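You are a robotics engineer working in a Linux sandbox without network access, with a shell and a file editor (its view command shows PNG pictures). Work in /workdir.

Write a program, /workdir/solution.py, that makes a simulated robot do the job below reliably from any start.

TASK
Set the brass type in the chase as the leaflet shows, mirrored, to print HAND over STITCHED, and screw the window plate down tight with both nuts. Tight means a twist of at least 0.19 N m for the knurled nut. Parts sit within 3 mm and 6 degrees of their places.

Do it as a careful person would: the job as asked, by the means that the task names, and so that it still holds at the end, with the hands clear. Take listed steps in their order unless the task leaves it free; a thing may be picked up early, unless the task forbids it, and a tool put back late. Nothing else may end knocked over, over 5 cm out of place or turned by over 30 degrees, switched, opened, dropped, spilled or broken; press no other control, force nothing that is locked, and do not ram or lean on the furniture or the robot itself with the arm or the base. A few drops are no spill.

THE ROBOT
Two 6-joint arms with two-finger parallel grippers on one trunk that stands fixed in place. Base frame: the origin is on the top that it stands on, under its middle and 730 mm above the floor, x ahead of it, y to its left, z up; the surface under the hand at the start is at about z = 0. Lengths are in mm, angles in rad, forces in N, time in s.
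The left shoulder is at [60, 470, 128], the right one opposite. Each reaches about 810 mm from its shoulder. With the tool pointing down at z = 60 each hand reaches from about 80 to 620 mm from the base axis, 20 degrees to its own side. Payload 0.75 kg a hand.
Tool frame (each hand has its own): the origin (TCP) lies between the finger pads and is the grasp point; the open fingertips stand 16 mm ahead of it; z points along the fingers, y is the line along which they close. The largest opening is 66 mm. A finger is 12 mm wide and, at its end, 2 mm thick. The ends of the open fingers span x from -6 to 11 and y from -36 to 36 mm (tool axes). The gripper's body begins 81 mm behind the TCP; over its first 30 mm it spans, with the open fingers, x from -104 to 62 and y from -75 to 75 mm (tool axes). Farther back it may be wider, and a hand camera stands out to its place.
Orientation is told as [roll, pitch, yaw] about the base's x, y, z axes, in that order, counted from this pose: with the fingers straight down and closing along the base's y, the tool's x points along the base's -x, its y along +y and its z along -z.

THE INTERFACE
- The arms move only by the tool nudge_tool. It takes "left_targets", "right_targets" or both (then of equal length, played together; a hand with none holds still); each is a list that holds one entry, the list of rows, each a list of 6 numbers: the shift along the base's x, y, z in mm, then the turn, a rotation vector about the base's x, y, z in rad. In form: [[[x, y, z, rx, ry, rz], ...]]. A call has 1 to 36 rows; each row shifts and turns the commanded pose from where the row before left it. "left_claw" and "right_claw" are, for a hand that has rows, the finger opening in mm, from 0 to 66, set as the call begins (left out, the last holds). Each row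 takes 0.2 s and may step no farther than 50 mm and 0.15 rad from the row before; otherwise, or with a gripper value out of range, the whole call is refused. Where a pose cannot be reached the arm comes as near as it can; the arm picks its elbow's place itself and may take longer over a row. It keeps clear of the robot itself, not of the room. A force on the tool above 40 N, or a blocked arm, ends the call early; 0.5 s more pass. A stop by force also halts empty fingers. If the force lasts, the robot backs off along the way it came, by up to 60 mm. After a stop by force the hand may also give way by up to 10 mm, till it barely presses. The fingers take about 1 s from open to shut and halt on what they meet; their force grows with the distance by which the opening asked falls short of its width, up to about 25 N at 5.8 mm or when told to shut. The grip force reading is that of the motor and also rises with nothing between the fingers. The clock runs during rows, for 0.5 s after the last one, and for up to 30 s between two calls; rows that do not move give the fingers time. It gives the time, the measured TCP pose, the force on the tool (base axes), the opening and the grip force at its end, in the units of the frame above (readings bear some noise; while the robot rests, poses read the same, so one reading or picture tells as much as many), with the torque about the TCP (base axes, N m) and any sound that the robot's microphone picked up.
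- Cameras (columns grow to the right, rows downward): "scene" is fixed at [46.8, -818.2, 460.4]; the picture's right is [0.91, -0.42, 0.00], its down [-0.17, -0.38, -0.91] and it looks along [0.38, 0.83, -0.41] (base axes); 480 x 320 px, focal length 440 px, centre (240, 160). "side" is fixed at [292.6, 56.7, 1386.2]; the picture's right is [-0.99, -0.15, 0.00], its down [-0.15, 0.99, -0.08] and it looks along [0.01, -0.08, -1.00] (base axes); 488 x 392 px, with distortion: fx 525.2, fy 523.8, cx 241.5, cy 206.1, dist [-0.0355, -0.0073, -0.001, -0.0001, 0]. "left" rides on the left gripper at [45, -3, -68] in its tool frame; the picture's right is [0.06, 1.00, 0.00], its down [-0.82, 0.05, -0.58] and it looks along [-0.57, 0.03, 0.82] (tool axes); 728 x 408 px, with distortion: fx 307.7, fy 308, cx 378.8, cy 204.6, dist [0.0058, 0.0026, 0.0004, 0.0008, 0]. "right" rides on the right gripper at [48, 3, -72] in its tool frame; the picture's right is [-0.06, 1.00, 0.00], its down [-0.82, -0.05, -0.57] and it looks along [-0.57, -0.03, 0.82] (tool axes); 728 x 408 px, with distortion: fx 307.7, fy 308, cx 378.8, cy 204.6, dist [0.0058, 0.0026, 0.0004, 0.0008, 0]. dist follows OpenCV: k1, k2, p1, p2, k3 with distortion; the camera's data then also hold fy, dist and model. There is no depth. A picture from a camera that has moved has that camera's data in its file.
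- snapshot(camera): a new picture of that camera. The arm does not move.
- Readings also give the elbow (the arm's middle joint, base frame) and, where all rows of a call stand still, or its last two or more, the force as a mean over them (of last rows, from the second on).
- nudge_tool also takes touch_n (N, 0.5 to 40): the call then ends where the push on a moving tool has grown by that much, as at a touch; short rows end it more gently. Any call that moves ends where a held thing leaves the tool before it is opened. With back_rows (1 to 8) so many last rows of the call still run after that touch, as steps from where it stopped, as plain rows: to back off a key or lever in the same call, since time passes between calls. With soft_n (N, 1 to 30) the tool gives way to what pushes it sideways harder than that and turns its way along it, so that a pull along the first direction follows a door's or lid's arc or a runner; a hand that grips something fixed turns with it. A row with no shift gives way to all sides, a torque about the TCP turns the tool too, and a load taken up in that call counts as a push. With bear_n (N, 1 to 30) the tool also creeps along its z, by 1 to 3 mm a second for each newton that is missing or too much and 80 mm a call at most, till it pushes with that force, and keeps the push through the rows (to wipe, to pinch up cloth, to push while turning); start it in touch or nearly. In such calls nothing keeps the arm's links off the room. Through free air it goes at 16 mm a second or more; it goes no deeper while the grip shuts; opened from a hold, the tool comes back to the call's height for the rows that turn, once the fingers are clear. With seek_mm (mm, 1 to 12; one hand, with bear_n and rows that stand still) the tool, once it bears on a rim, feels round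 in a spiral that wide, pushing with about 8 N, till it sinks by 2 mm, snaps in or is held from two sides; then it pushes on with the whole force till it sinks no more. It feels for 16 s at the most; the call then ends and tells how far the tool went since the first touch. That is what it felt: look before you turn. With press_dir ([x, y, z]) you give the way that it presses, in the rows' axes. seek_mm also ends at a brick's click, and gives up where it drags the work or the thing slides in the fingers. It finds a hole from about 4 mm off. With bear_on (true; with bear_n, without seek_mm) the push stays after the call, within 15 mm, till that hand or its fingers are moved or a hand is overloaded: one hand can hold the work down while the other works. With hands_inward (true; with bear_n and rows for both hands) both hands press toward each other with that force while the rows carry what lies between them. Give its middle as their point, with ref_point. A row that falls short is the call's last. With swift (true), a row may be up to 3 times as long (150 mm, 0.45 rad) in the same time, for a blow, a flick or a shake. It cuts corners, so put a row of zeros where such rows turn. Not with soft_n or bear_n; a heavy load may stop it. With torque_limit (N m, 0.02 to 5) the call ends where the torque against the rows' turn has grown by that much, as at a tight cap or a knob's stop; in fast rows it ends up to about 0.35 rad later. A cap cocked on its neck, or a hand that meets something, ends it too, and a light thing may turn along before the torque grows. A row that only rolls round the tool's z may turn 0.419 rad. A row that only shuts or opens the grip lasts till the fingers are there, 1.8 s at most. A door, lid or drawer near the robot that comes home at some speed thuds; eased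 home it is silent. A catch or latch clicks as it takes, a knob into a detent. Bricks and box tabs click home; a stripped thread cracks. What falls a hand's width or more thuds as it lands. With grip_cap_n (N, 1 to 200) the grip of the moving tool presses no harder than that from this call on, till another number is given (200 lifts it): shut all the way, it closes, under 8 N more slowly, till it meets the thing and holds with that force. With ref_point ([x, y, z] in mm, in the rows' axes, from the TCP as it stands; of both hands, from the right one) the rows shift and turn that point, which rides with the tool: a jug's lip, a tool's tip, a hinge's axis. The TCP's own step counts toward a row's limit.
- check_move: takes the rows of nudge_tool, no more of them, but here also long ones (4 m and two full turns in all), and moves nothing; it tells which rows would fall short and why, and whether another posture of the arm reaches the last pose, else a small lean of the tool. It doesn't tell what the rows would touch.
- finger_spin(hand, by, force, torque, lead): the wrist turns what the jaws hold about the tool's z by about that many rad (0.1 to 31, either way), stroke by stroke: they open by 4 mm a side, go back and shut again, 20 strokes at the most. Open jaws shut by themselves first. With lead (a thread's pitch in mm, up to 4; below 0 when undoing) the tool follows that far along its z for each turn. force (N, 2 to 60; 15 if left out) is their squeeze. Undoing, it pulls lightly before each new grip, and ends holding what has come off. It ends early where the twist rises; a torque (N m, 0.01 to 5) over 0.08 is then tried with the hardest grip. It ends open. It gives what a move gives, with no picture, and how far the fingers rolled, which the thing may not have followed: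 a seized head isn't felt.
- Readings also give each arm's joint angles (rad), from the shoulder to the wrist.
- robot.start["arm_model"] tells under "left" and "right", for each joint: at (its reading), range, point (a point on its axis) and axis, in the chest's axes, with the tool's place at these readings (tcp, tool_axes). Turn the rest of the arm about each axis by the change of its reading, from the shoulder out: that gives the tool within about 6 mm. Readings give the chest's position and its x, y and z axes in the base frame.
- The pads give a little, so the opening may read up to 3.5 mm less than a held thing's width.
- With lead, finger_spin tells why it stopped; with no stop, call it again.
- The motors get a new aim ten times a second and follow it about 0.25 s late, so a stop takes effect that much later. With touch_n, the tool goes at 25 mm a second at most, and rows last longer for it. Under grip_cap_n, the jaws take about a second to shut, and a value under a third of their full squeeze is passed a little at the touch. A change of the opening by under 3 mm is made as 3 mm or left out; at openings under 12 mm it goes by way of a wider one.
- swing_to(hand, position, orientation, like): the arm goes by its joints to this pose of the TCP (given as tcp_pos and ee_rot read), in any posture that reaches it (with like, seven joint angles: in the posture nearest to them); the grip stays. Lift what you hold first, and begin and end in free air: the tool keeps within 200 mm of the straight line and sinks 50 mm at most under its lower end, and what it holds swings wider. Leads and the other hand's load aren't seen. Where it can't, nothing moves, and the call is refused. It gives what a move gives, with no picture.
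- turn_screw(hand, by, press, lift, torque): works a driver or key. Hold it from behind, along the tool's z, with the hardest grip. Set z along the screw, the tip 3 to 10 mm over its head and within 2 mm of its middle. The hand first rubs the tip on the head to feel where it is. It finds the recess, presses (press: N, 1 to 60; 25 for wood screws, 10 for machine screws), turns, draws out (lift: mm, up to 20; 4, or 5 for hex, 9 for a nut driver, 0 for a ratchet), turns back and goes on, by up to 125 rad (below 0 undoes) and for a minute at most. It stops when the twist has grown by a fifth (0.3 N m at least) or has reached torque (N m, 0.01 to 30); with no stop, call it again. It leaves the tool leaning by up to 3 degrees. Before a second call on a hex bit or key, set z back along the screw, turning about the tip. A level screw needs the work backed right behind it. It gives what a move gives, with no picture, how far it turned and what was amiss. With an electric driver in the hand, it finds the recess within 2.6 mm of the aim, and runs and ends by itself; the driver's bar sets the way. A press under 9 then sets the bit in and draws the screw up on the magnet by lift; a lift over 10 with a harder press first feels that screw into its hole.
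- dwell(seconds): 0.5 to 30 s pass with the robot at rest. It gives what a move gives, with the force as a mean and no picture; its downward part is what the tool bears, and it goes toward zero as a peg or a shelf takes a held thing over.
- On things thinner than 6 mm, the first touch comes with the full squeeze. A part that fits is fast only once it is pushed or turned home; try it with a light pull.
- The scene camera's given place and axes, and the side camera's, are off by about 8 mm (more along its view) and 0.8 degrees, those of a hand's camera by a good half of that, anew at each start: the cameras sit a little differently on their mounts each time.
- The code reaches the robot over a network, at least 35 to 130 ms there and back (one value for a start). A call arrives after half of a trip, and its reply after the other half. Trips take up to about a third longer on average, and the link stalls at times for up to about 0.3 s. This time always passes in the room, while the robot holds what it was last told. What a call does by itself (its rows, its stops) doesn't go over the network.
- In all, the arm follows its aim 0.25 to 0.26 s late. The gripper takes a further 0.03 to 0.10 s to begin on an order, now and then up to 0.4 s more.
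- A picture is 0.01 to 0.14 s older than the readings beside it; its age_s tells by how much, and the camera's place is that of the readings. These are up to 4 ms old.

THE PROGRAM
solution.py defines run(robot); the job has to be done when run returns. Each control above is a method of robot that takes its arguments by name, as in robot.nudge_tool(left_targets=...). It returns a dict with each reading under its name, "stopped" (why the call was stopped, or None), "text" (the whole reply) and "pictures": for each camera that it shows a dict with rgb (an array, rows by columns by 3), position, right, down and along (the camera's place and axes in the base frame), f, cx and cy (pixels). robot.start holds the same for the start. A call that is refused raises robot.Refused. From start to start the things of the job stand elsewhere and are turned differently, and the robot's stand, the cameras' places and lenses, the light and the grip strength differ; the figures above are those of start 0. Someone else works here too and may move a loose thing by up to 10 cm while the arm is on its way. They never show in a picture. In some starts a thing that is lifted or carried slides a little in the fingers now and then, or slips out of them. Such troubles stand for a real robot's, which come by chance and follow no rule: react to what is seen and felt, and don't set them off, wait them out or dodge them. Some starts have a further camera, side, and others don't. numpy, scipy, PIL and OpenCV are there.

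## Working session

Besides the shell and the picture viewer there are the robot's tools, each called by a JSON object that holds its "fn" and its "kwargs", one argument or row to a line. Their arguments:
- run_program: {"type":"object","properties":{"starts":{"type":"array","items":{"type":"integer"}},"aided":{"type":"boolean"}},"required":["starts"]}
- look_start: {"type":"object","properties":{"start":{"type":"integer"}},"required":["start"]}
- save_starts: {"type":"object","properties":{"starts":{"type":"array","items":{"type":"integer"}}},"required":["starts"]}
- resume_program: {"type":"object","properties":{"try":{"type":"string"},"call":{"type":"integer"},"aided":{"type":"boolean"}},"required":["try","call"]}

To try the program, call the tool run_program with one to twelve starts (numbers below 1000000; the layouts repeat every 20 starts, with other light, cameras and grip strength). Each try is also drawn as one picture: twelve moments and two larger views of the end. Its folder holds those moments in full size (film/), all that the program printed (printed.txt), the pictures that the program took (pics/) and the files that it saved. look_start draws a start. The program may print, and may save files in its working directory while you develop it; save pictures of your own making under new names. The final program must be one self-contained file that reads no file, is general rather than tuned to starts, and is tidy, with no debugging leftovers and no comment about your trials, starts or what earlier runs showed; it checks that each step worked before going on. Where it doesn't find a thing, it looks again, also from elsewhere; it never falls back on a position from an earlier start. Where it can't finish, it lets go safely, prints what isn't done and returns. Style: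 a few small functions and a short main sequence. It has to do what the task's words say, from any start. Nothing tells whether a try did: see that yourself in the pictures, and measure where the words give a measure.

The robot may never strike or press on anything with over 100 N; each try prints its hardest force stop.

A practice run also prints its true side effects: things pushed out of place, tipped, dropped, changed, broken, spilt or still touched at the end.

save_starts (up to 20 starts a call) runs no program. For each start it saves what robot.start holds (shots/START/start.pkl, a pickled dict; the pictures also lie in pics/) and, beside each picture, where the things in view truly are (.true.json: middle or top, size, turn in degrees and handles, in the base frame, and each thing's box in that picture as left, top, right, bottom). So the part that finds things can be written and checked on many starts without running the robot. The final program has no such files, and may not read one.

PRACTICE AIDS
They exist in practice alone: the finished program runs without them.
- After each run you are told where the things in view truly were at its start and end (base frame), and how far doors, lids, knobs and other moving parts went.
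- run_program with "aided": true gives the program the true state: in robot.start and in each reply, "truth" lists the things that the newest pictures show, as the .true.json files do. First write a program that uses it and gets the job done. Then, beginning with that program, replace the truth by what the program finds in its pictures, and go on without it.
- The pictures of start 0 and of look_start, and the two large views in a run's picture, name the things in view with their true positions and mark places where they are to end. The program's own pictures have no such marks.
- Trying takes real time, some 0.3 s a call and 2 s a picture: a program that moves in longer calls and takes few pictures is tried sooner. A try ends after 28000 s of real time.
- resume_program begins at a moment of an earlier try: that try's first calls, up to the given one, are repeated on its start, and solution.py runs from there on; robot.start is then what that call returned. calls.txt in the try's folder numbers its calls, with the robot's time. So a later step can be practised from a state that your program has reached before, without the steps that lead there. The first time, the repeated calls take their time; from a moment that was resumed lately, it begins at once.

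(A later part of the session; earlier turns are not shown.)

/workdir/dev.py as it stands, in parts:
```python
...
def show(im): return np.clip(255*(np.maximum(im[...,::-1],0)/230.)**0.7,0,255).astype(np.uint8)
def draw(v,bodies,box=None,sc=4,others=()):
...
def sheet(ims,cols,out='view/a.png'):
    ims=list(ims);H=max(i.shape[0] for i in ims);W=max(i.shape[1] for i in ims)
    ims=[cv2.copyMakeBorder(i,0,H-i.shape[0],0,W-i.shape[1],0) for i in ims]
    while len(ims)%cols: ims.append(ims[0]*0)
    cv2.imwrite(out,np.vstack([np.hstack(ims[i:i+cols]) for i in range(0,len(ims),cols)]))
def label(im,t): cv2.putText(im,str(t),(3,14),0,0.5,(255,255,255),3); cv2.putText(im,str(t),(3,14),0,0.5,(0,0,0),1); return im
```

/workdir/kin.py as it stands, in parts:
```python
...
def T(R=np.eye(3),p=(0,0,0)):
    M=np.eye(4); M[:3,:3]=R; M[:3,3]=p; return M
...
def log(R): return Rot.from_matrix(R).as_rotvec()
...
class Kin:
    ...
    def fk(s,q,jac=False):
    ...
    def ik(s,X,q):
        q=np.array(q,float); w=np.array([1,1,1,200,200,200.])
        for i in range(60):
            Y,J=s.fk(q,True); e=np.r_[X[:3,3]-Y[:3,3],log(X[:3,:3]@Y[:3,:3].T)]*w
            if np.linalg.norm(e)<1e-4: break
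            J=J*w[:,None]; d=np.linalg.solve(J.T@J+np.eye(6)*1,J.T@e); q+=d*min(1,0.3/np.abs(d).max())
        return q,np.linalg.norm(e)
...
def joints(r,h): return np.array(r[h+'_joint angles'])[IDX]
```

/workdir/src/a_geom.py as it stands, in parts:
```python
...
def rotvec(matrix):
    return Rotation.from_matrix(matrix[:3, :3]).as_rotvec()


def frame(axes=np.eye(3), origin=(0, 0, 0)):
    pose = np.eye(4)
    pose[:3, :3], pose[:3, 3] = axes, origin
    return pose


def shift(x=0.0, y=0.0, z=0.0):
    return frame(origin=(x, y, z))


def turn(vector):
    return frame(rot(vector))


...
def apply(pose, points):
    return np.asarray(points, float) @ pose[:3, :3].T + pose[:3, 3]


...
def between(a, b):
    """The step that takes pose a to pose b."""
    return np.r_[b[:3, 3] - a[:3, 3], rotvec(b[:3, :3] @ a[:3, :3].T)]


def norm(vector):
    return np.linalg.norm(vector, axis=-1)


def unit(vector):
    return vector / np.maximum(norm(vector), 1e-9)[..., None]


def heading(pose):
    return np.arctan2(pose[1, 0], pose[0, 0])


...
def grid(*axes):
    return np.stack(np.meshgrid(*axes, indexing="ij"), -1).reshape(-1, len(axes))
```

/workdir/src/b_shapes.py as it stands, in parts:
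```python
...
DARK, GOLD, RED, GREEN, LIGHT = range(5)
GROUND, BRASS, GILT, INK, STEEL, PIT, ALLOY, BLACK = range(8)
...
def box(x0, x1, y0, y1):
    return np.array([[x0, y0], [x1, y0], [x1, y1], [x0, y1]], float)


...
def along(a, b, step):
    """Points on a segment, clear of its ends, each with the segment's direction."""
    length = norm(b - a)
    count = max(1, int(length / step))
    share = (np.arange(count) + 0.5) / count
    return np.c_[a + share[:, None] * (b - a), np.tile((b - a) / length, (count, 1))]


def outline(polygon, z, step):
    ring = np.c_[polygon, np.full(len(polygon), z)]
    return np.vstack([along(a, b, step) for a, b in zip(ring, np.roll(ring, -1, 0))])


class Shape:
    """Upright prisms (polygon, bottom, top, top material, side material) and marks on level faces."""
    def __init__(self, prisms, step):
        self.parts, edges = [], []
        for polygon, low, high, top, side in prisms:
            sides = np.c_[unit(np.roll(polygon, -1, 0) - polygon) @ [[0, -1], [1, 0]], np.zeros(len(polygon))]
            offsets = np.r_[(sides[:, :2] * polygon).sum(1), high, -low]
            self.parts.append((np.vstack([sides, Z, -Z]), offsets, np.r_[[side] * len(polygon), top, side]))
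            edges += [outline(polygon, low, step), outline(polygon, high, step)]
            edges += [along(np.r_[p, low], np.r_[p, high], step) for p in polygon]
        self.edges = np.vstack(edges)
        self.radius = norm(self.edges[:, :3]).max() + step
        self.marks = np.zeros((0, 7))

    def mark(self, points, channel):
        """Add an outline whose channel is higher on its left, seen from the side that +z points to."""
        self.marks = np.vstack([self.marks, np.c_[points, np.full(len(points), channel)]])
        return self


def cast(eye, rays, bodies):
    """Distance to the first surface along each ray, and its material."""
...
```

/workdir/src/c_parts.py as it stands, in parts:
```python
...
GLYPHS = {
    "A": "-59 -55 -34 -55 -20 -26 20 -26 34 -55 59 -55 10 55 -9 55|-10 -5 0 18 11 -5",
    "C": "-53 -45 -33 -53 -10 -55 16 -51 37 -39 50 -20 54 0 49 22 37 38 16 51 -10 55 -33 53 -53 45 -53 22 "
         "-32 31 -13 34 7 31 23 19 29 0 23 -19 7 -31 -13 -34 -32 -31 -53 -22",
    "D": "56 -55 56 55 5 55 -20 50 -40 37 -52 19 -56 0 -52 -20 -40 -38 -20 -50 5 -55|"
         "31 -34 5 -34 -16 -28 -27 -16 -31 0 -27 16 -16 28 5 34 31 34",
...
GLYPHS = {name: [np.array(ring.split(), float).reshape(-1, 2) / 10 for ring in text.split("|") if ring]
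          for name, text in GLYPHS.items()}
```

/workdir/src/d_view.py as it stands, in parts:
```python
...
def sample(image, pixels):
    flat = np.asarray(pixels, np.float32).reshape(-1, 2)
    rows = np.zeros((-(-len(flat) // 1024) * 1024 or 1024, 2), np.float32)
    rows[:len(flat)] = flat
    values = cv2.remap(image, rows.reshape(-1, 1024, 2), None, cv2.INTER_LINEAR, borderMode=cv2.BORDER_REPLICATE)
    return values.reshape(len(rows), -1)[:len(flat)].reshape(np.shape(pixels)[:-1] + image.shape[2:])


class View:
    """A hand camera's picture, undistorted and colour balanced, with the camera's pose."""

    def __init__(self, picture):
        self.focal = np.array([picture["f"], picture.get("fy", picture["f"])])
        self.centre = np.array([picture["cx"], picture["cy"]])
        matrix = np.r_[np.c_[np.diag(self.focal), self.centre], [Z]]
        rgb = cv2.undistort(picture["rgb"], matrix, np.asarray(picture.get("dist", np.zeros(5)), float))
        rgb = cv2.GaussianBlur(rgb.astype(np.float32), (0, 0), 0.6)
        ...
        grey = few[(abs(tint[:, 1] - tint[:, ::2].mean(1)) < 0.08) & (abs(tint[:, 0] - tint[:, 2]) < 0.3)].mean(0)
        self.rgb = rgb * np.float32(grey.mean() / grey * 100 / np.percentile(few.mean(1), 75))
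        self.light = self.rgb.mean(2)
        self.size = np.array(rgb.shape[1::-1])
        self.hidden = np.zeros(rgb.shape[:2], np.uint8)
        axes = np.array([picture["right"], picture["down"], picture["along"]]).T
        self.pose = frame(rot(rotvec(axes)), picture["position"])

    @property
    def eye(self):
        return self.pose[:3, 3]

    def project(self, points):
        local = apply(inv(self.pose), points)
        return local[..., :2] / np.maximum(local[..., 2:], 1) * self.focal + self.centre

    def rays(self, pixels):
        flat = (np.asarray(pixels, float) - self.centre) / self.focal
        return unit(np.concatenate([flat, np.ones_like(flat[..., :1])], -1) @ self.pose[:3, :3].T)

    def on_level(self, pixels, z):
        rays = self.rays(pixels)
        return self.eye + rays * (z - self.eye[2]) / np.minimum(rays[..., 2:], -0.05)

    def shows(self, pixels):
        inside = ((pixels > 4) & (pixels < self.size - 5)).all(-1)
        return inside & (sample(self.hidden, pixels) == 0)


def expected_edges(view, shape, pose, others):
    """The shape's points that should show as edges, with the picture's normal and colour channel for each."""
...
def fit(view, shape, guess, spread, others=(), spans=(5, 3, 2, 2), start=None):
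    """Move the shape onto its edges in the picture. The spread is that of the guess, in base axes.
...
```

View /workdir/view/a.png

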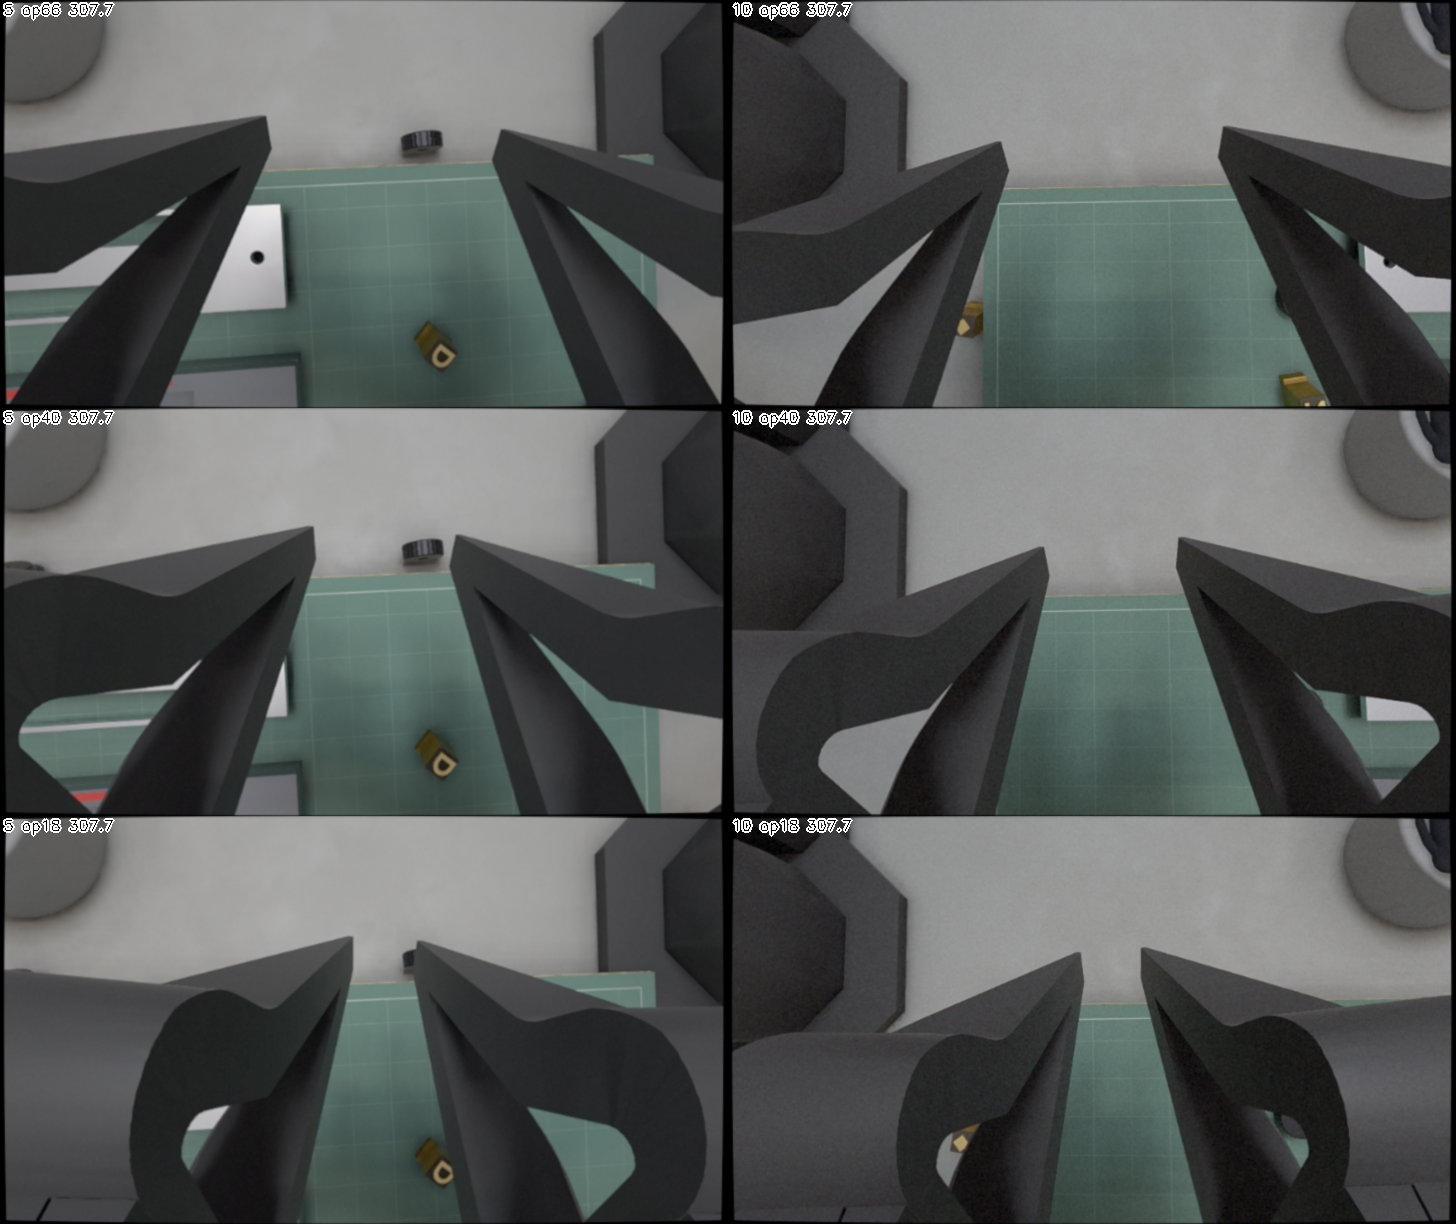

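```bash
cd /workdir && cat > r2.py <<'EOF'
from kin import *
import pickle
np.set_printoptions(precision=1,suppress=True,linewidth=190)
for s in (5,10,13,16):
  L=pickle.load(open(f'runs/006_start{s}/log.pkl','rb')); st=L[0]['o']
  K={h:Kin(st,h) for h in('left','right')}; prev={}; D=[]
  for l in L:
    if l['kind'] in('snap','start'): continue
    h=l['h']; q=joints(l['o'],h); qc,_=K[h].ik(l['cmd'][h],q)
    X_,J=K[h].fk(q,True)
    if h in prev and l['kind']=='move': D.append(np.r_[q-prev[h],qc-q,J[2,1],J[2,2],h=='left',np.array(l['o'][h+'_elbow'])[:2].__sub__([60,470 if h=='left' else -470]).dot([np.cos(0),0])])
    prev[h]=q
  D=np.array(D); print('start',s,len(D))
  for j in range(6):
    o=''
    for sg in(1,-1):
        m=(D[:,j]*sg>0.03); y=D[m,6+j]*1e3
        o+=' | n%2d mean %6.1f sd %4.1f'%(m.sum(),y.mean(),y.std())
        if j==1:
            A=np.c_[np.ones(m.sum()),-D[m,12]/100]; c=np.linalg.lstsq(A,y,rcond=None)[0]; o+=' fit %s %.1f'%(c,np.std(y-A@c))
    print(j,o)
print(st['arm_model']['left'])
EOF
python3 r2.py
```

```text
start 5 39
0  | n16 mean    6.0 sd  3.7 | n14 mean   -4.9 sd  3.8
1  | n19 mean    2.2 sd  4.5 fit [ 4.2 -0.5] 4.5 | n14 mean  -26.5 sd  8.0 fit [  5.4 -13. ] 4.3
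2  | n13 mean    4.6 sd  5.0 | n18 mean  -18.3 sd  8.2
3  | n 4 mean    7.4 sd  3.9 | n 6 mean   -2.4 sd  1.2
4  | n13 mean    3.3 sd  6.7 | n10 mean   -2.0 sd  5.4
5  | n 8 mean    6.6 sd  5.5 | n12 mean   -5.7 sd  3.1
start 10 39
0  | n16 mean    5.8 sd  3.1 | n12 mean   -5.2 sd  2.7
1  | n20 mean    0.1 sd  4.3 fit [ 9.3 -2.3] 3.9 | n13 mean  -26.4 sd  8.1 fit [  0.6 -10.4] 3.6
2  | n12 mean    5.7 sd  2.4 | n19 mean  -18.6 sd  8.0
3  | n 4 mean    8.9 sd  4.0 | n 6 mean   -1.2 sd  2.3
4  | n17 mean    3.5 sd  7.1 | n10 mean   -3.2 sd  4.7
5  | n 8 mean    7.3 sd  2.7 | n12 mean   -5.6 sd  2.6
start 13 39
0  | n17 mean    8.2 sd  6.8 | n14 mean   -4.2 sd  3.0
1  | n17 mean   -0.8 sd  4.9 fit [ 8.5 -2.3] 4.5 | n15 mean  -26.1 sd 11.7 fit [ 15.  -15.5] 7.1
2  | n14 mean    4.9 sd  7.6 | n17 mean  -14.3 sd  8.2
3  | n 4 mean    8.2 sd  4.1 | n 6 mean   -2.5 sd  2.1
4  | n14 mean    3.1 sd  6.0 | n12 mean   -2.5 sd  8.3
5  | n 8 mean    7.4 sd  7.4 | n12 mean   -4.6 sd  3.7
start 16 39
0  | n16 mean    8.2 sd  5.2 | n12 mean   -3.8 sd  5.1
1  | n16 mean   -0.9 sd  7.1 fit [10.  -2.6] 6.8 | n15 mean  -31.7 sd 13.8 fit [  4.7 -12.2] 7.1
2  | n13 mean    7.2 sd 11.0 | n16 mean  -15.6 sd 11.0
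3  | n 4 mean    7.7 sd  2.7 | n 6 mean   -0.9 sd  2.3
4  | n14 mean    0.7 sd  7.1 | n14 mean   -2.6 sd  7.5
5  | n 8 mean    8.2 sd  4.5 | n12 mean   -5.0 sd  4.1
{'at': [0.89815, 0.2597, 0.0, 1.22382, 0.00017, 1.67272, 0.89675], 'range': [[-3.05433, 3.05433], [-1.81514, 1.22173], [0.0, 0.0], [0.03491, 3.10669], [-3.05433, 3.05433], [-1.8326, 2.19911], [-3.05433, 3.05433]], 'point': [[60.0, 470.0, -48.0], [60.0, 470.0, 0.0], [60.0, 470.0, 0.0], [143.9, 364.7, 274.7], [268.0, 208.9, 292.1], [330.1, 131.0, 300.8], [329.1, 132.2, 196.0]], 'axis': [[0.0, 0.0, -1.0], [0.7821, 0.6231, 0.0], [0.0, 0.0, 0.0], [0.7821, 0.6231, 0.0], [-0.6208, 0.7792, -0.087], [0.7821, 0.6231, -0.0002], [0.0094, -0.0115, 0.9999]], 'slides': [False, False, False, False, False, False, False], 'tcp': [328.3, 133.3, 101.1], 'tool_axes': [[-1.0, 0.0004, 0.0086], [0.0005, 0.9999, 0.0115], [-0.0086, 0.0115, -0.9999]]}
```

```bash
cd /workdir && ls runs/006_start5 runs/006_start5/film | head -40; python3 - <<'EOF'
import cv2,glob,numpy as np
fs=[f'/workdir/shots/{s}/pics/'+n for s in (0,8,12,16) for n in sorted(__import__('os').listdir(f'/workdir/shots/{s}/pics')) if n.endswith('scene.png')]
ims=[cv2.resize(cv2.imread(f),None,fx=1.6,fy=1.6,interpolation=cv2.INTER_CUBIC) for f in fs]
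cv2.imwrite('/workdir/view/a.png',np.vstack([np.hstack(ims[:2]),np.hstack(ims[2:4])]))
EOF
```

```text
runs/006_start5:
calls.txt
film
film.png
log.pkl
pics
printed.txt
solution.py

runs/006_start5/film:
00_0s.png
01_5s.png
02_11s.png
03_16s.png
04_22s.png
05_28s.png
06_33s.png
07_38s.png
08_44s.png
09_50s.png
10_57s.png
11_59s.png
```

View /workdir/view/a.png

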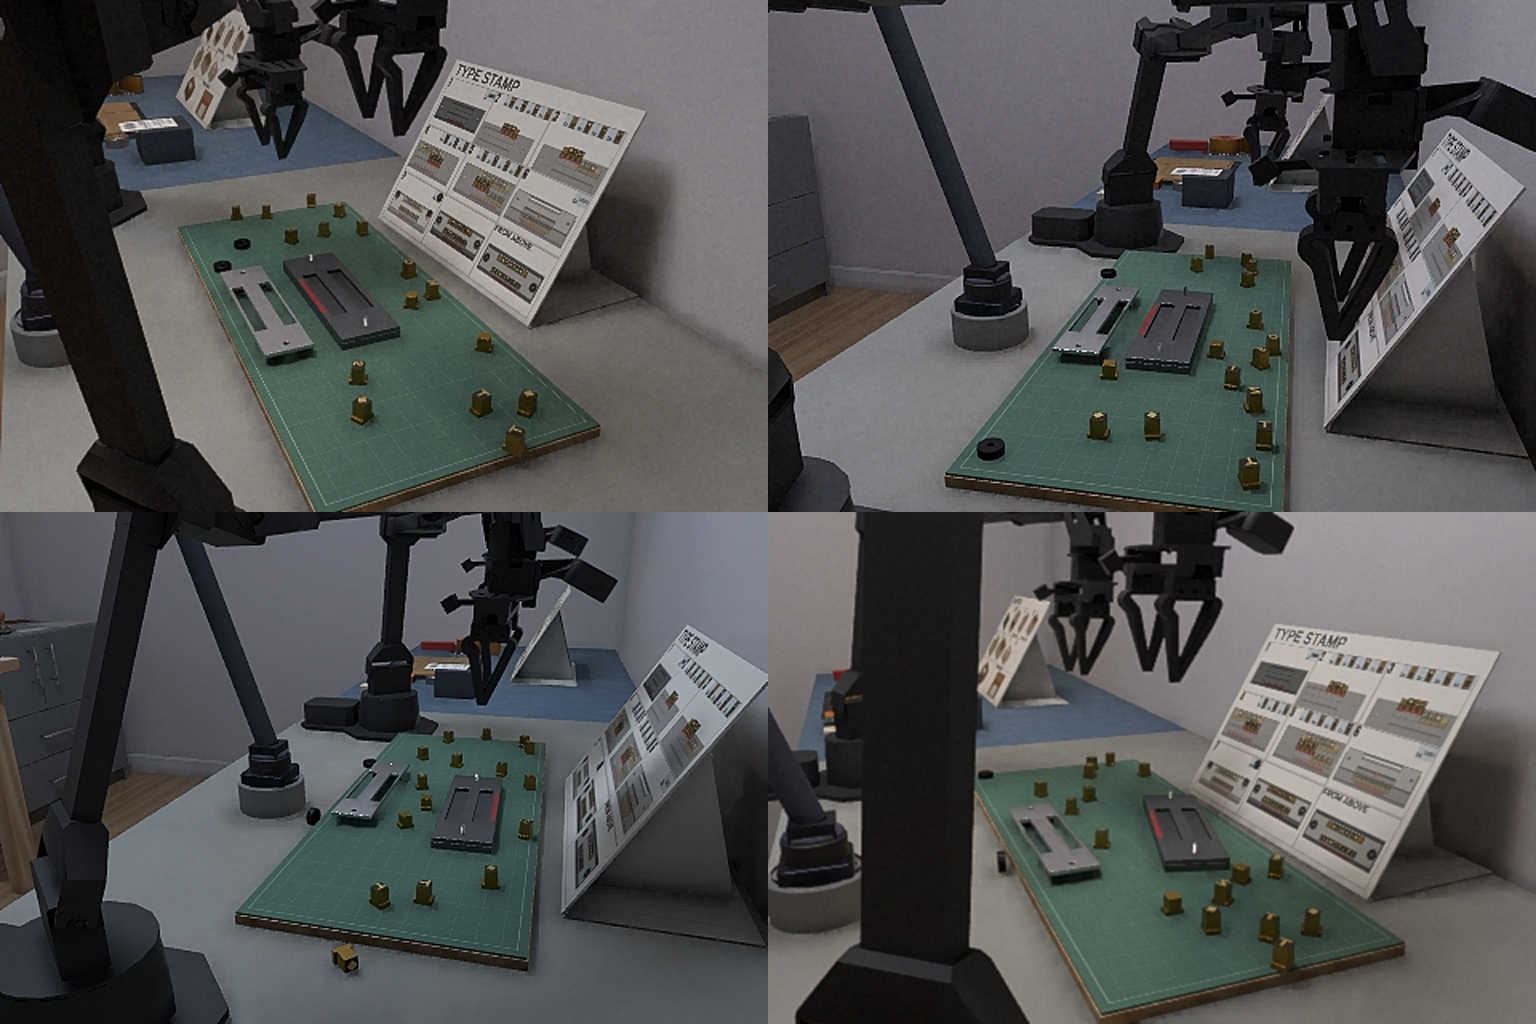

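```bash
cd /workdir && cat > v1.py <<'EOF'
from dev import *
ims=[]
for s,i in ((5,4),(10,3),(13,10),(16,9),(5,11),(13,4)):
    L=pickle.load(open(f'runs/006_start{s}/log.pkl','rb'))
    S=[l for l in L if l['kind']=='snap' and l['tag']=='survey']; l=S[i]
    v=View(l['o']['pictures'][l['h']]); R,G,B=v.rgb.transpose(2,0,1)
    F=np.clip(R-B,0,None)*R/150
    ims+= [show(v.rgb)[:260],cv2.applyColorMap(np.clip(F*2,0,255).astype(np.uint8),cv2.COLORMAP_TURBO)[:260]]
sheet(ims,2)
EOF
python3 v1.py
```

```text
(no output)
```

View /workdir/view/a.png

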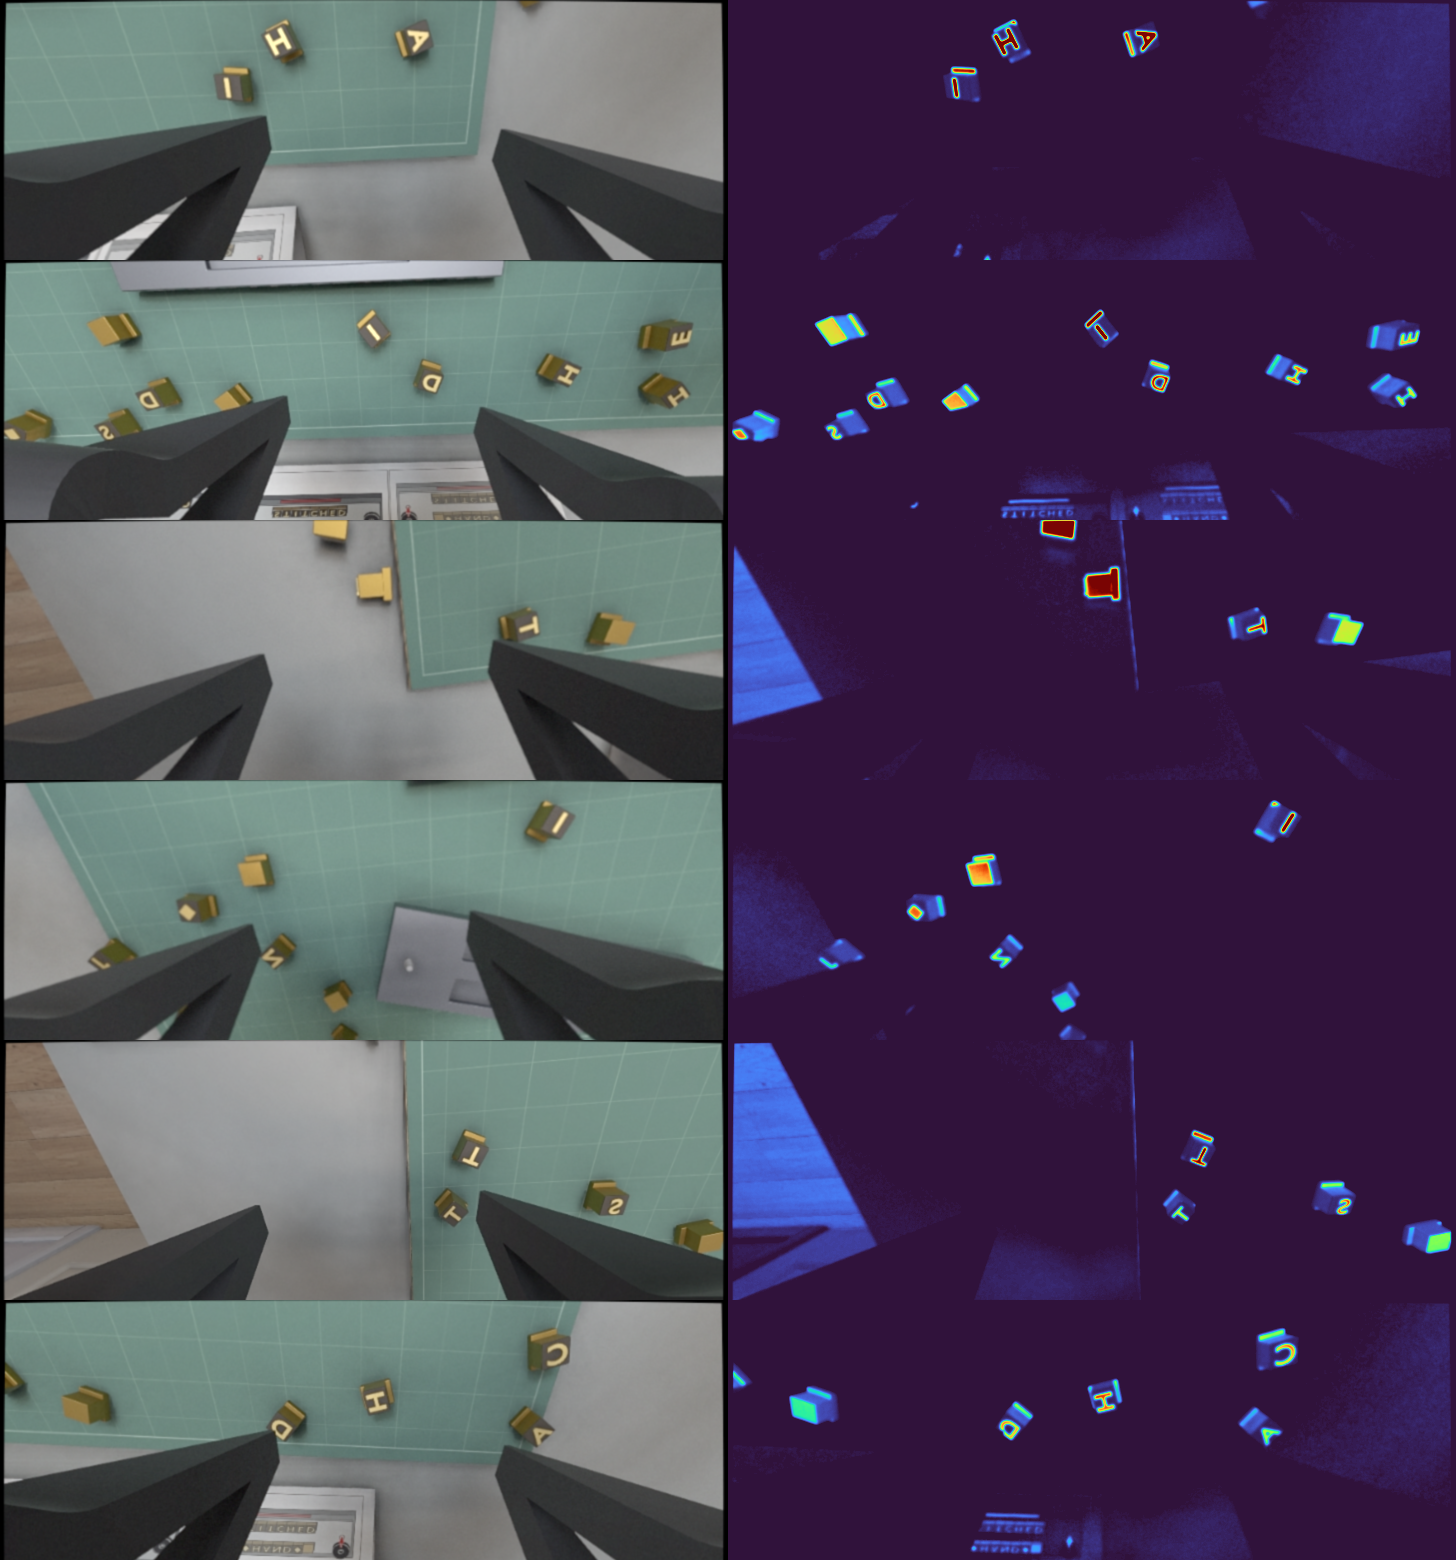

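```bash
cd /workdir && cat >> src/c_parts.py <<'EOF'
BLANK, UNREAD = "_", "?"
HALF_WAY_ROUND = "HINS*_?"


def body_top(name):
    return 19.1 if name == BLANK else 22.3


def block_shape(name):
    """A type block: x along the row, y across it, the origin under the foot."""
    shape = Shape([(box(-7.5, 7.5, -10, 10), 0, 5, BRASS, BRASS),
                   (box(-7.5, 7.5, -7.1, 7.1), 5, body_top(name), BRASS if name == BLANK else INK, BRASS)], 1.2)
    for ring in GLYPHS.get(name, []):
        shape.mark(outline(ring, 24.4, 1.2), LIGHT)
    return shape


def chase_shape():
    """The chase: x to the right, y away from the red stripe, the origin in the middle of its top."""
    walls = [box(-117.5, -60.5, -38, 38), box(60.5, 117.5, -38, 38), box(-60.5, 60.5, -38, -28.2),
             box(-60.5, 60.5, -7.3, 7.3), box(-60.5, 60.5, 28.2, 38)]
    prisms = [(wall, -5, 0, STEEL, PIT) for wall in walls] + [(box(-117.5, 117.5, -38, 38), -13, -5, PIT, PIT)]
    return Shape(prisms, 2.0).mark(outline(box(-50, 50, -36.1, -32.1), 0.1, 2.0), RED)


def finger_shape(opening):
    """The edges of the two fingers in the hand's frame."""
    shape = Shape([], 1.0)
    for side in (-1, 1):
        outer, tip, heel, inner = finger_corners(opening, side)
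        for a, b in ((outer, tip), (tip, heel), (heel, inner)):
            shape.mark(along(a, b, 1.5) if side > 0 else along(b, a, 1.5), DARK)
    return shape


def finger_corners(opening, side):
    """A finger's outline as the hand's camera sees it."""
    return np.array([[-12.2, 9.9, 2.8], [-8.9, 0.1, -16], [1.3, -0.1, -15.45], [12.4, 3.0, 14.5]]) * [1, side, 1] \
        + Y * side * opening / 2


BLOCKS = {name: block_shape(name) for name in [*GLYPHS, UNREAD]}
CHASE = chase_shape()
EOF
python3 - <<'EOF'
import re
p='/workdir/src/b_shapes.py'; s=open(p).read()
s=s.replace("self.parts, edges = [], []","self.parts, edges = [], [np.zeros((0, 6))]").replace("self.radius = norm(self.edges[:, :3]).max() + step","self.radius = norm(self.edges[:, :3]).max(initial=0) + step")
open(p,'w').write(s)
p='/workdir/src/d_view.py'; s=open(p).read()
old=s[s.index('class View:'):s.index('    @property\n    def eye')]
new='''def camera_pose(picture):
    axes = np.array([picture["right"], picture["down"], picture["along"]]).T
    return frame(rot(rotvec(axes)), picture["position"])


class View:
    """A hand camera's picture, undistorted and colour balanced, with the poses of the camera and the hand."""

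    def __init__(self, picture, hand, mount):
        self.focal = np.array([picture["f"], picture.get("fy", picture["f"])])
        self.centre = np.array([picture["cx"], picture["cy"]])
        matrix = np.r_[np.c_[np.diag(self.focal), self.centre], [Z]]
        rgb = cv2.undistort(picture["rgb"], matrix, np.asarray(picture.get("dist", np.zeros(5)), float))
        rgb = cv2.GaussianBlur(rgb.astype(np.float32), (0, 0), 0.6)
        few = rgb[8:-8:4, 8:-8:4].reshape(-1, 3)
        tint = few / (few.mean(1, keepdims=True) + 1)
        grey = few[(abs(tint[:, 1] - tint[:, ::2].mean(1)) < 0.08) & (abs(tint[:, 0] - tint[:, 2]) < 0.3)].mean(0)
        self.rgb = rgb * np.float32(grey.mean() / grey * 100 / np.percentile(few.mean(1), 75))
        self.size = np.array(rgb.shape[1::-1])
        self.hidden = np.zeros(rgb.shape[:2], np.uint8)
        self.hand, self.pose = hand, hand @ mount

    def hide_fingers(self, opening):
        for side in (-1, 1):
            outer, tip, heel, inner = finger_corners(opening, side)
            ring = self.project(apply(self.hand, [outer + Y * side * 300, outer, tip, heel, 2.3 * inner - 1.3 * heel]))
            ring = np.vstack([ring, [ring[-1, 0], 2000], [ring[0, 0], 2000]]).round().astype(np.int32)
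            cv2.polylines(cv2.fillPoly(self.hidden, [ring], 1), [ring], True, 1, 5)
        return self

'''
s=s.replace(old,new).replace("((pixels > 4) & (pixels < self.size - 5))","((pixels > (9, 6)) & (pixels < self.size - 9))")
open(p,'w').write(s)
EOF
cat > src/e_find.py <<'EOF'


# ---------------------------------------------------------------- finding things

LOOSE = np.array([10, 10, 10, 0.05, 0.05, 0.15])


def find_mount(view, opening):
    """The camera's true pose in the hand's frame, from the fingers in its picture, and how well they fit."""
    shape = finger_shape(opening)
    local, normals, _ = expected_edges(view, shape, view.hand, [])
    shifts = grid(np.arange(-16, 17.0), np.arange(-12, 13.0), np.arange(-21, 22, 1.5))
    pixels = view.project(apply(view.hand, local + shifts[:, None]))
    light = cv2.GaussianBlur(np.log(view.rgb.mean(2) + 10), (0, 0), 1.5)
    score = np.minimum(sample(light, pixels - 3 * normals) - sample(light, pixels + 3 * normals), 0.5).mean(1)
    guess = view.hand @ shift(*shifts[score.argmax()])
    hand, share, _ = fit(view, shape, guess, [5, 5, 5, 0.003, 0.003, 0.003], spans=(6, 4, 2, 2))
    return inv(hand) @ view.pose, share


def resting_faces():
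    """Each way that a block can rest: its name, the outline of the bright face on top, and its pose under that."""
    faces = [(name, rings, shift(z=-24.4)) for name, rings in GLYPHS.items() if rings]
    faces.append((BLANK, [box(-7.5, 7.5, -7.1, 7.1)], shift(z=-19.1)))
    for name in (UNREAD, BLANK):
        top = body_top(name)
        half = np.array([[0, 10], [5, 10], [5, 7.1], [top, 7.1]]) - (10, 0)
        faces.append((name, [np.vstack([half * (1, -1), half[::-1]])], shift(-10, 0, -7.5) @ turn(Y * PI / 2)))
        droop = turn(X * (PI / 2 + np.arctan(2.9 / (top - 5))))
        faces.append((name, [box(-7.5, 7.5, -top / 2, top / 2)], droop @ shift(0, -7.7, -top / 2)))
    return faces + [(UNREAD, [box(-7.5, 7.5, -10, 10)], turn(X * PI))]


def face_templates():
    """Small pictures, a pixel to the millimetre, of each face at each turn, and the area in which each counts."""
    poses, pictures, areas = [], [], []
    for name, rings, pose in resting_faces():
        for angle in np.arange(36) * PI / 18:
            corners = [((ring @ rot(Z * angle)[:2, :2].T + 15) * 4 * 16 + 24).round().astype(np.int32) for ring in rings]
            face = cv2.fillPoly(np.zeros((124, 124), np.uint8), corners, 255, cv2.LINE_8, 4)
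            area = cv2.dilate(face, cv2.getStructuringElement(cv2.MORPH_ELLIPSE, (23, 23)))
            poses.append((name, turn(Z * angle) @ pose))
            pictures.append(cv2.resize(cv2.GaussianBlur(face, (0, 0), 1.5), (31, 31), interpolation=cv2.INTER_AREA))
            areas.append(cv2.resize(area, (31, 31), interpolation=cv2.INTER_AREA) > 127)
    pictures, areas = (np.reshape(a, (len(poses), -1)).astype(np.float32) for a in (pictures, areas))
    pictures -= (pictures * areas).sum(1, keepdims=True) / areas.sum(1, keepdims=True)
    return poses, unit(pictures * areas), areas


FACE_POSES, FACE_PICTURES, FACE_AREAS = face_templates()


def brass_spots(view):
    """The picture's brightness in brass, and the middles of the bright patches."""
    red, blue = view.rgb[..., 0], view.rgb[..., 2]
    brass = np.maximum(red - blue, 0) * red / 150
    peaks = cv2.dilate(brass, np.ones((17, 17), np.uint8))
    bright = (brass > 0.55 * peaks) & (peaks > 25) & (blue < 0.85 * red) & (view.hidden == 0)
    _, _, stats, middles = cv2.connectedComponentsWithStats(bright.astype(np.uint8))
    ground = view.on_level(middles, 30)
    distance = norm(ground - view.eye)
    slant = (ground - view.eye) @ view.pose[:3, 2] / distance
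    area = stats[:, 4] * distance ** 3 * slant ** 3 / view.focal.prod() / (view.eye[2] - 30)
    keep = (area > 15) & (area < 750) & (distance < 1.7 * (view.eye[2] - 30))
    return brass, middles[keep][np.argsort(-area[keep])]


def block_guesses(view, brass, spot):
    """Names and poses of the blocks whose top face looks most like the patch, best first."""
    offsets, guesses = grid(np.arange(-3, 4.0), np.arange(-3, 4.0))[:, ::-1], []
    for level in (17, 30, 43):
        middle = view.on_level(spot, level)
        patch = sample(brass, view.project(middle + grid(np.arange(-18, 19), np.arange(-18, 19), [0])[:, [1, 0, 2]]))
        windows = np.lib.stride_tricks.sliding_window_view(np.sqrt(patch + 5).reshape(37, 37), (31, 31)).reshape(49, -1)
        spread = windows ** 2 @ FACE_AREAS.T - (windows @ FACE_AREAS.T) ** 2 / FACE_AREAS.sum(1)
        match = windows @ FACE_PICTURES.T / np.sqrt(np.maximum(spread, 1))
        for k in np.argsort(-match.max(0))[:24]:
            name, pose = FACE_POSES[k]
            guesses.append((match[:, k].max(), name, shift(*middle + np.r_[offsets[match[:, k].argmax()], 0]) @ pose))
    guesses.sort(key=lambda guess: -guess[0])
    chosen = []
    for match, name, pose in guesses:
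        if match > max(0.6, guesses[0][0] - 0.15) and not any(name == n and alike(name, pose, p) for _, n, p in chosen):
            chosen.append((match, name, pose))
    return chosen[:5]


def alike(name, a, b):
    """Whether a block is turned about the same way in both poses."""
    along_row = a[:3, 0] @ b[:3, 0]
    return a[:3, 2] @ b[:3, 2] > 0.8 and (abs(along_row) if name in HALF_WAY_ROUND else along_row) > 0.8


def middle_of(pose):
    return apply(pose, (0, 0, 10.5))


def find_blocks(view, wanted=lambda point: True, others=()):
    """The blocks in the picture, as far as wanted says so of their places: name, pose and quality of each."""
    brass, spots = brass_spots(view)
    found = []
    for spot in spots:
        if not wanted(view.on_level(spot, 30)) or cast(view.eye, view.rays([spot]), [
                (BLOCKS[name], pose) for name, pose, _ in found])[1][0] != GROUND:
            continue
        results = []
        for match, name, guess in block_guesses(view, brass, spot):
            pose, share, count = fit(view, BLOCKS[name], guess, LOOSE, others)
            if share > 0.55 and count > 40:
                results.append((name, pose, (share + match) / 2))
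        found += sorted(results, key=lambda result: -result[2])[:1]
    return found
EOF
cat >> dev.py <<'EOF'
def read_hand(r,h): return frame(Rotation.from_euler('xyz',r[h+'_ee_rot']).as_matrix(),r[h+'_tcp_pos'])
def old_views(s):
    L=pickle.load(open(f'runs/006_start{s}/log.pkl','rb')); st=L[0]['o']; out=[]; M={}
    given={h:inv(read_hand(st,h))@camera_pose(st['pictures'][h]) for h in HANDS}
    for l in L:
        if l['kind']=='snap' and l['tag']=='op66':
            h=l['h']; p=l['o']['pictures'][h]; M[h],q=find_mount(View(p,camera_pose(p)@inv(given[h]),given[h]),l['rd'][h+'_opening'])
    for l in L:
        if l['kind']=='snap':
            h=l['h']; p=l['o']['pictures'][h]; v=View(p,camera_pose(p)@inv(given[h]),M[h]).hide_fingers(l['rd'][h+'_opening']); v.tag=l['tag']; v.h=h; out.append(v)
    return st,out,M
EOF
cat > t1.py <<'EOF'
from dev import *
ims=[]
for s in (5,10,13,16):
    t=time.time(); st,V,M=old_views(s); print(s,[M[h][:3,3] for h in HANDS],time.time()-t)
    for h in HANDS:
        p=st['pictures'][h]; H=read_hand(st,h); m,q=find_mount(View(p,H,inv(H)@camera_pose(p)),st[h+'_opening']); print('   start pic',m[:3,3],round(q,2),np.degrees(between(m,M[h])[3:]))
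    for v in [v for v in V if v.tag in('op66','op18')][::3]:
        im=show(v.rgb); im[v.hidden>0,2]=160; ims.append(im[::2,::2])
sheet(ims,4)
EOF
python3 t1.py
```

```text
5 [array([-39.1 ,  -3.74,  68.32]), array([-49.76,   5.72,  67.68])] 0.6237919330596924
   start pic [-39.11  -3.76  68.3 ] 0.98 [-0.01  0.   -0.01]
   start pic [-49.76   5.7   67.63] 0.94 [ 0.   -0.   -0.01]
10 [array([-51.02,  -4.56,  82.77]), array([-43.8 ,   1.07,  71.18])] 0.5359795093536377
   start pic [-51.03  -4.57  82.82] 1.0 [ 0.  0. -0.]
   start pic [-43.79   1.04  71.14] 0.98 [-0.01 -0.   -0.01]
13 [array([-43.2 ,  -5.5 ,  67.71]), array([-41.06,   2.63,  69.65])] 0.4951486587524414
   start pic [-43.18  -5.48  67.66] 0.99 [-0.01 -0.01  0.01]
   start pic [-41.07   2.6   69.67] 0.95 [-0.    0.01 -0.  ]
16 [array([-45.19,  -2.78,  70.6 ]), array([-45.1 ,   8.05,  71.85])] 0.4833686351776123
   start pic [-45.2   -2.76  70.71] 0.96 [ 0.01 -0.01  0.  ]
   start pic [-45.1    8.07  71.92] 1.0 [ 0.   -0.    0.01]
```

View /workdir/view/a.png

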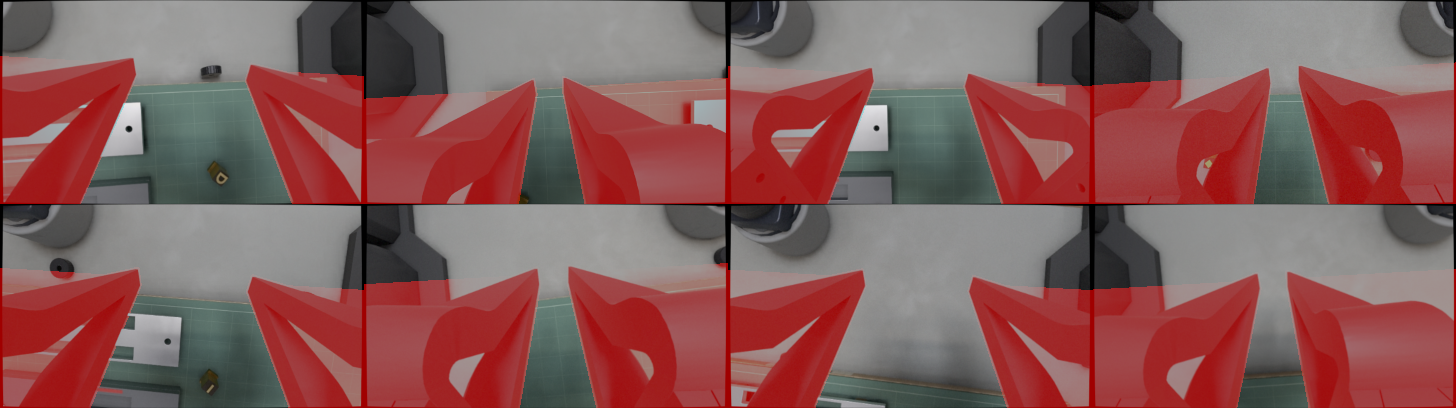

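```bash
cd /workdir && cat >> dev.py <<'EOF'
def tname(n): return '_' if 'blank' in n else '*' if 'loz' in n else n[7].upper()
EOF
cat > t2.py <<'EOF'
from dev import *
ims=[];bad=[];N=0;tt=[];Q=[]
for s in (5,10,13,16):
    st,V,M=old_views(s); T=[t for t in st['truth'] if 'block' in t['name']]; seen=set()
    for v in V:
        t=time.time(); F=find_blocks(v); tt.append(time.time()-t)
        for n,p,q in F:
            m=middle_of(p); d=[norm(m[:2]-t['centre'][:2])-8*(tname(t['name'])==n) for t in T]; k=np.argmin(d); t=T[k]; N+=1
            up=p[2,2]>0.8; per=PI if n in HALF_WAY_ROUND else 2*PI; dy=np.degrees((heading(p)-np.radians(t['yaw'])+per/2)%per-per/2)
            good=d[k]<25 and up and tname(t['name'])==n and abs(dy)<15 and not t['tilt']
            if good: Q.append((q,norm(m-v.eye),*(m-t['centre']),dy)); seen.add(k) if v.tag=='survey' else 0
            elif not(n=='*' and up and d[k]>25): bad.append(label(draw(v,[(BLOCKS[n],p)],sc=2),'%s%s %.2f %s%d'%(n,'' if up else 'L',q,tname(t['name']),d[k])))
    print(s,'missed in survey',[(t['name'],t['centre'],t['tilt']) for k,t in enumerate(T) if k not in seen])
Q=np.array(Q); print(N,len(Q),len(bad),np.mean(tt),np.max(tt)); print(np.percentile(Q,[0,5,50,95,100],axis=0))
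sheet(bad[:64],8)
EOF
python3 t2.py
```

```text
5 missed in survey [('letter h block', [289.0, 425.0, 9.0], 101), ('lozenge block', [168.0, -326.0, 7.0], 90)]
10 missed in survey []
13 missed in survey [('letter e block', [275.0, 398.0, 27.0], 0), ('letter t block', [323.0, -310.0, 7.0], 90)]
16 missed in survey []
346 291 40 0.11272747950120406 0.3374757766723633
[[  0.78 129.48 -21.85 -21.73 -30.34  -4.68]
 [  0.82 139.96  -9.04  -9.24 -18.61  -2.65]
 [  0.89 223.52   2.38   6.7   -7.6    2.86]
 [  0.95 325.41  17.36  23.34  -2.44   6.17]
 [  0.98 376.99  26.55  31.82   5.19   7.05]]
```

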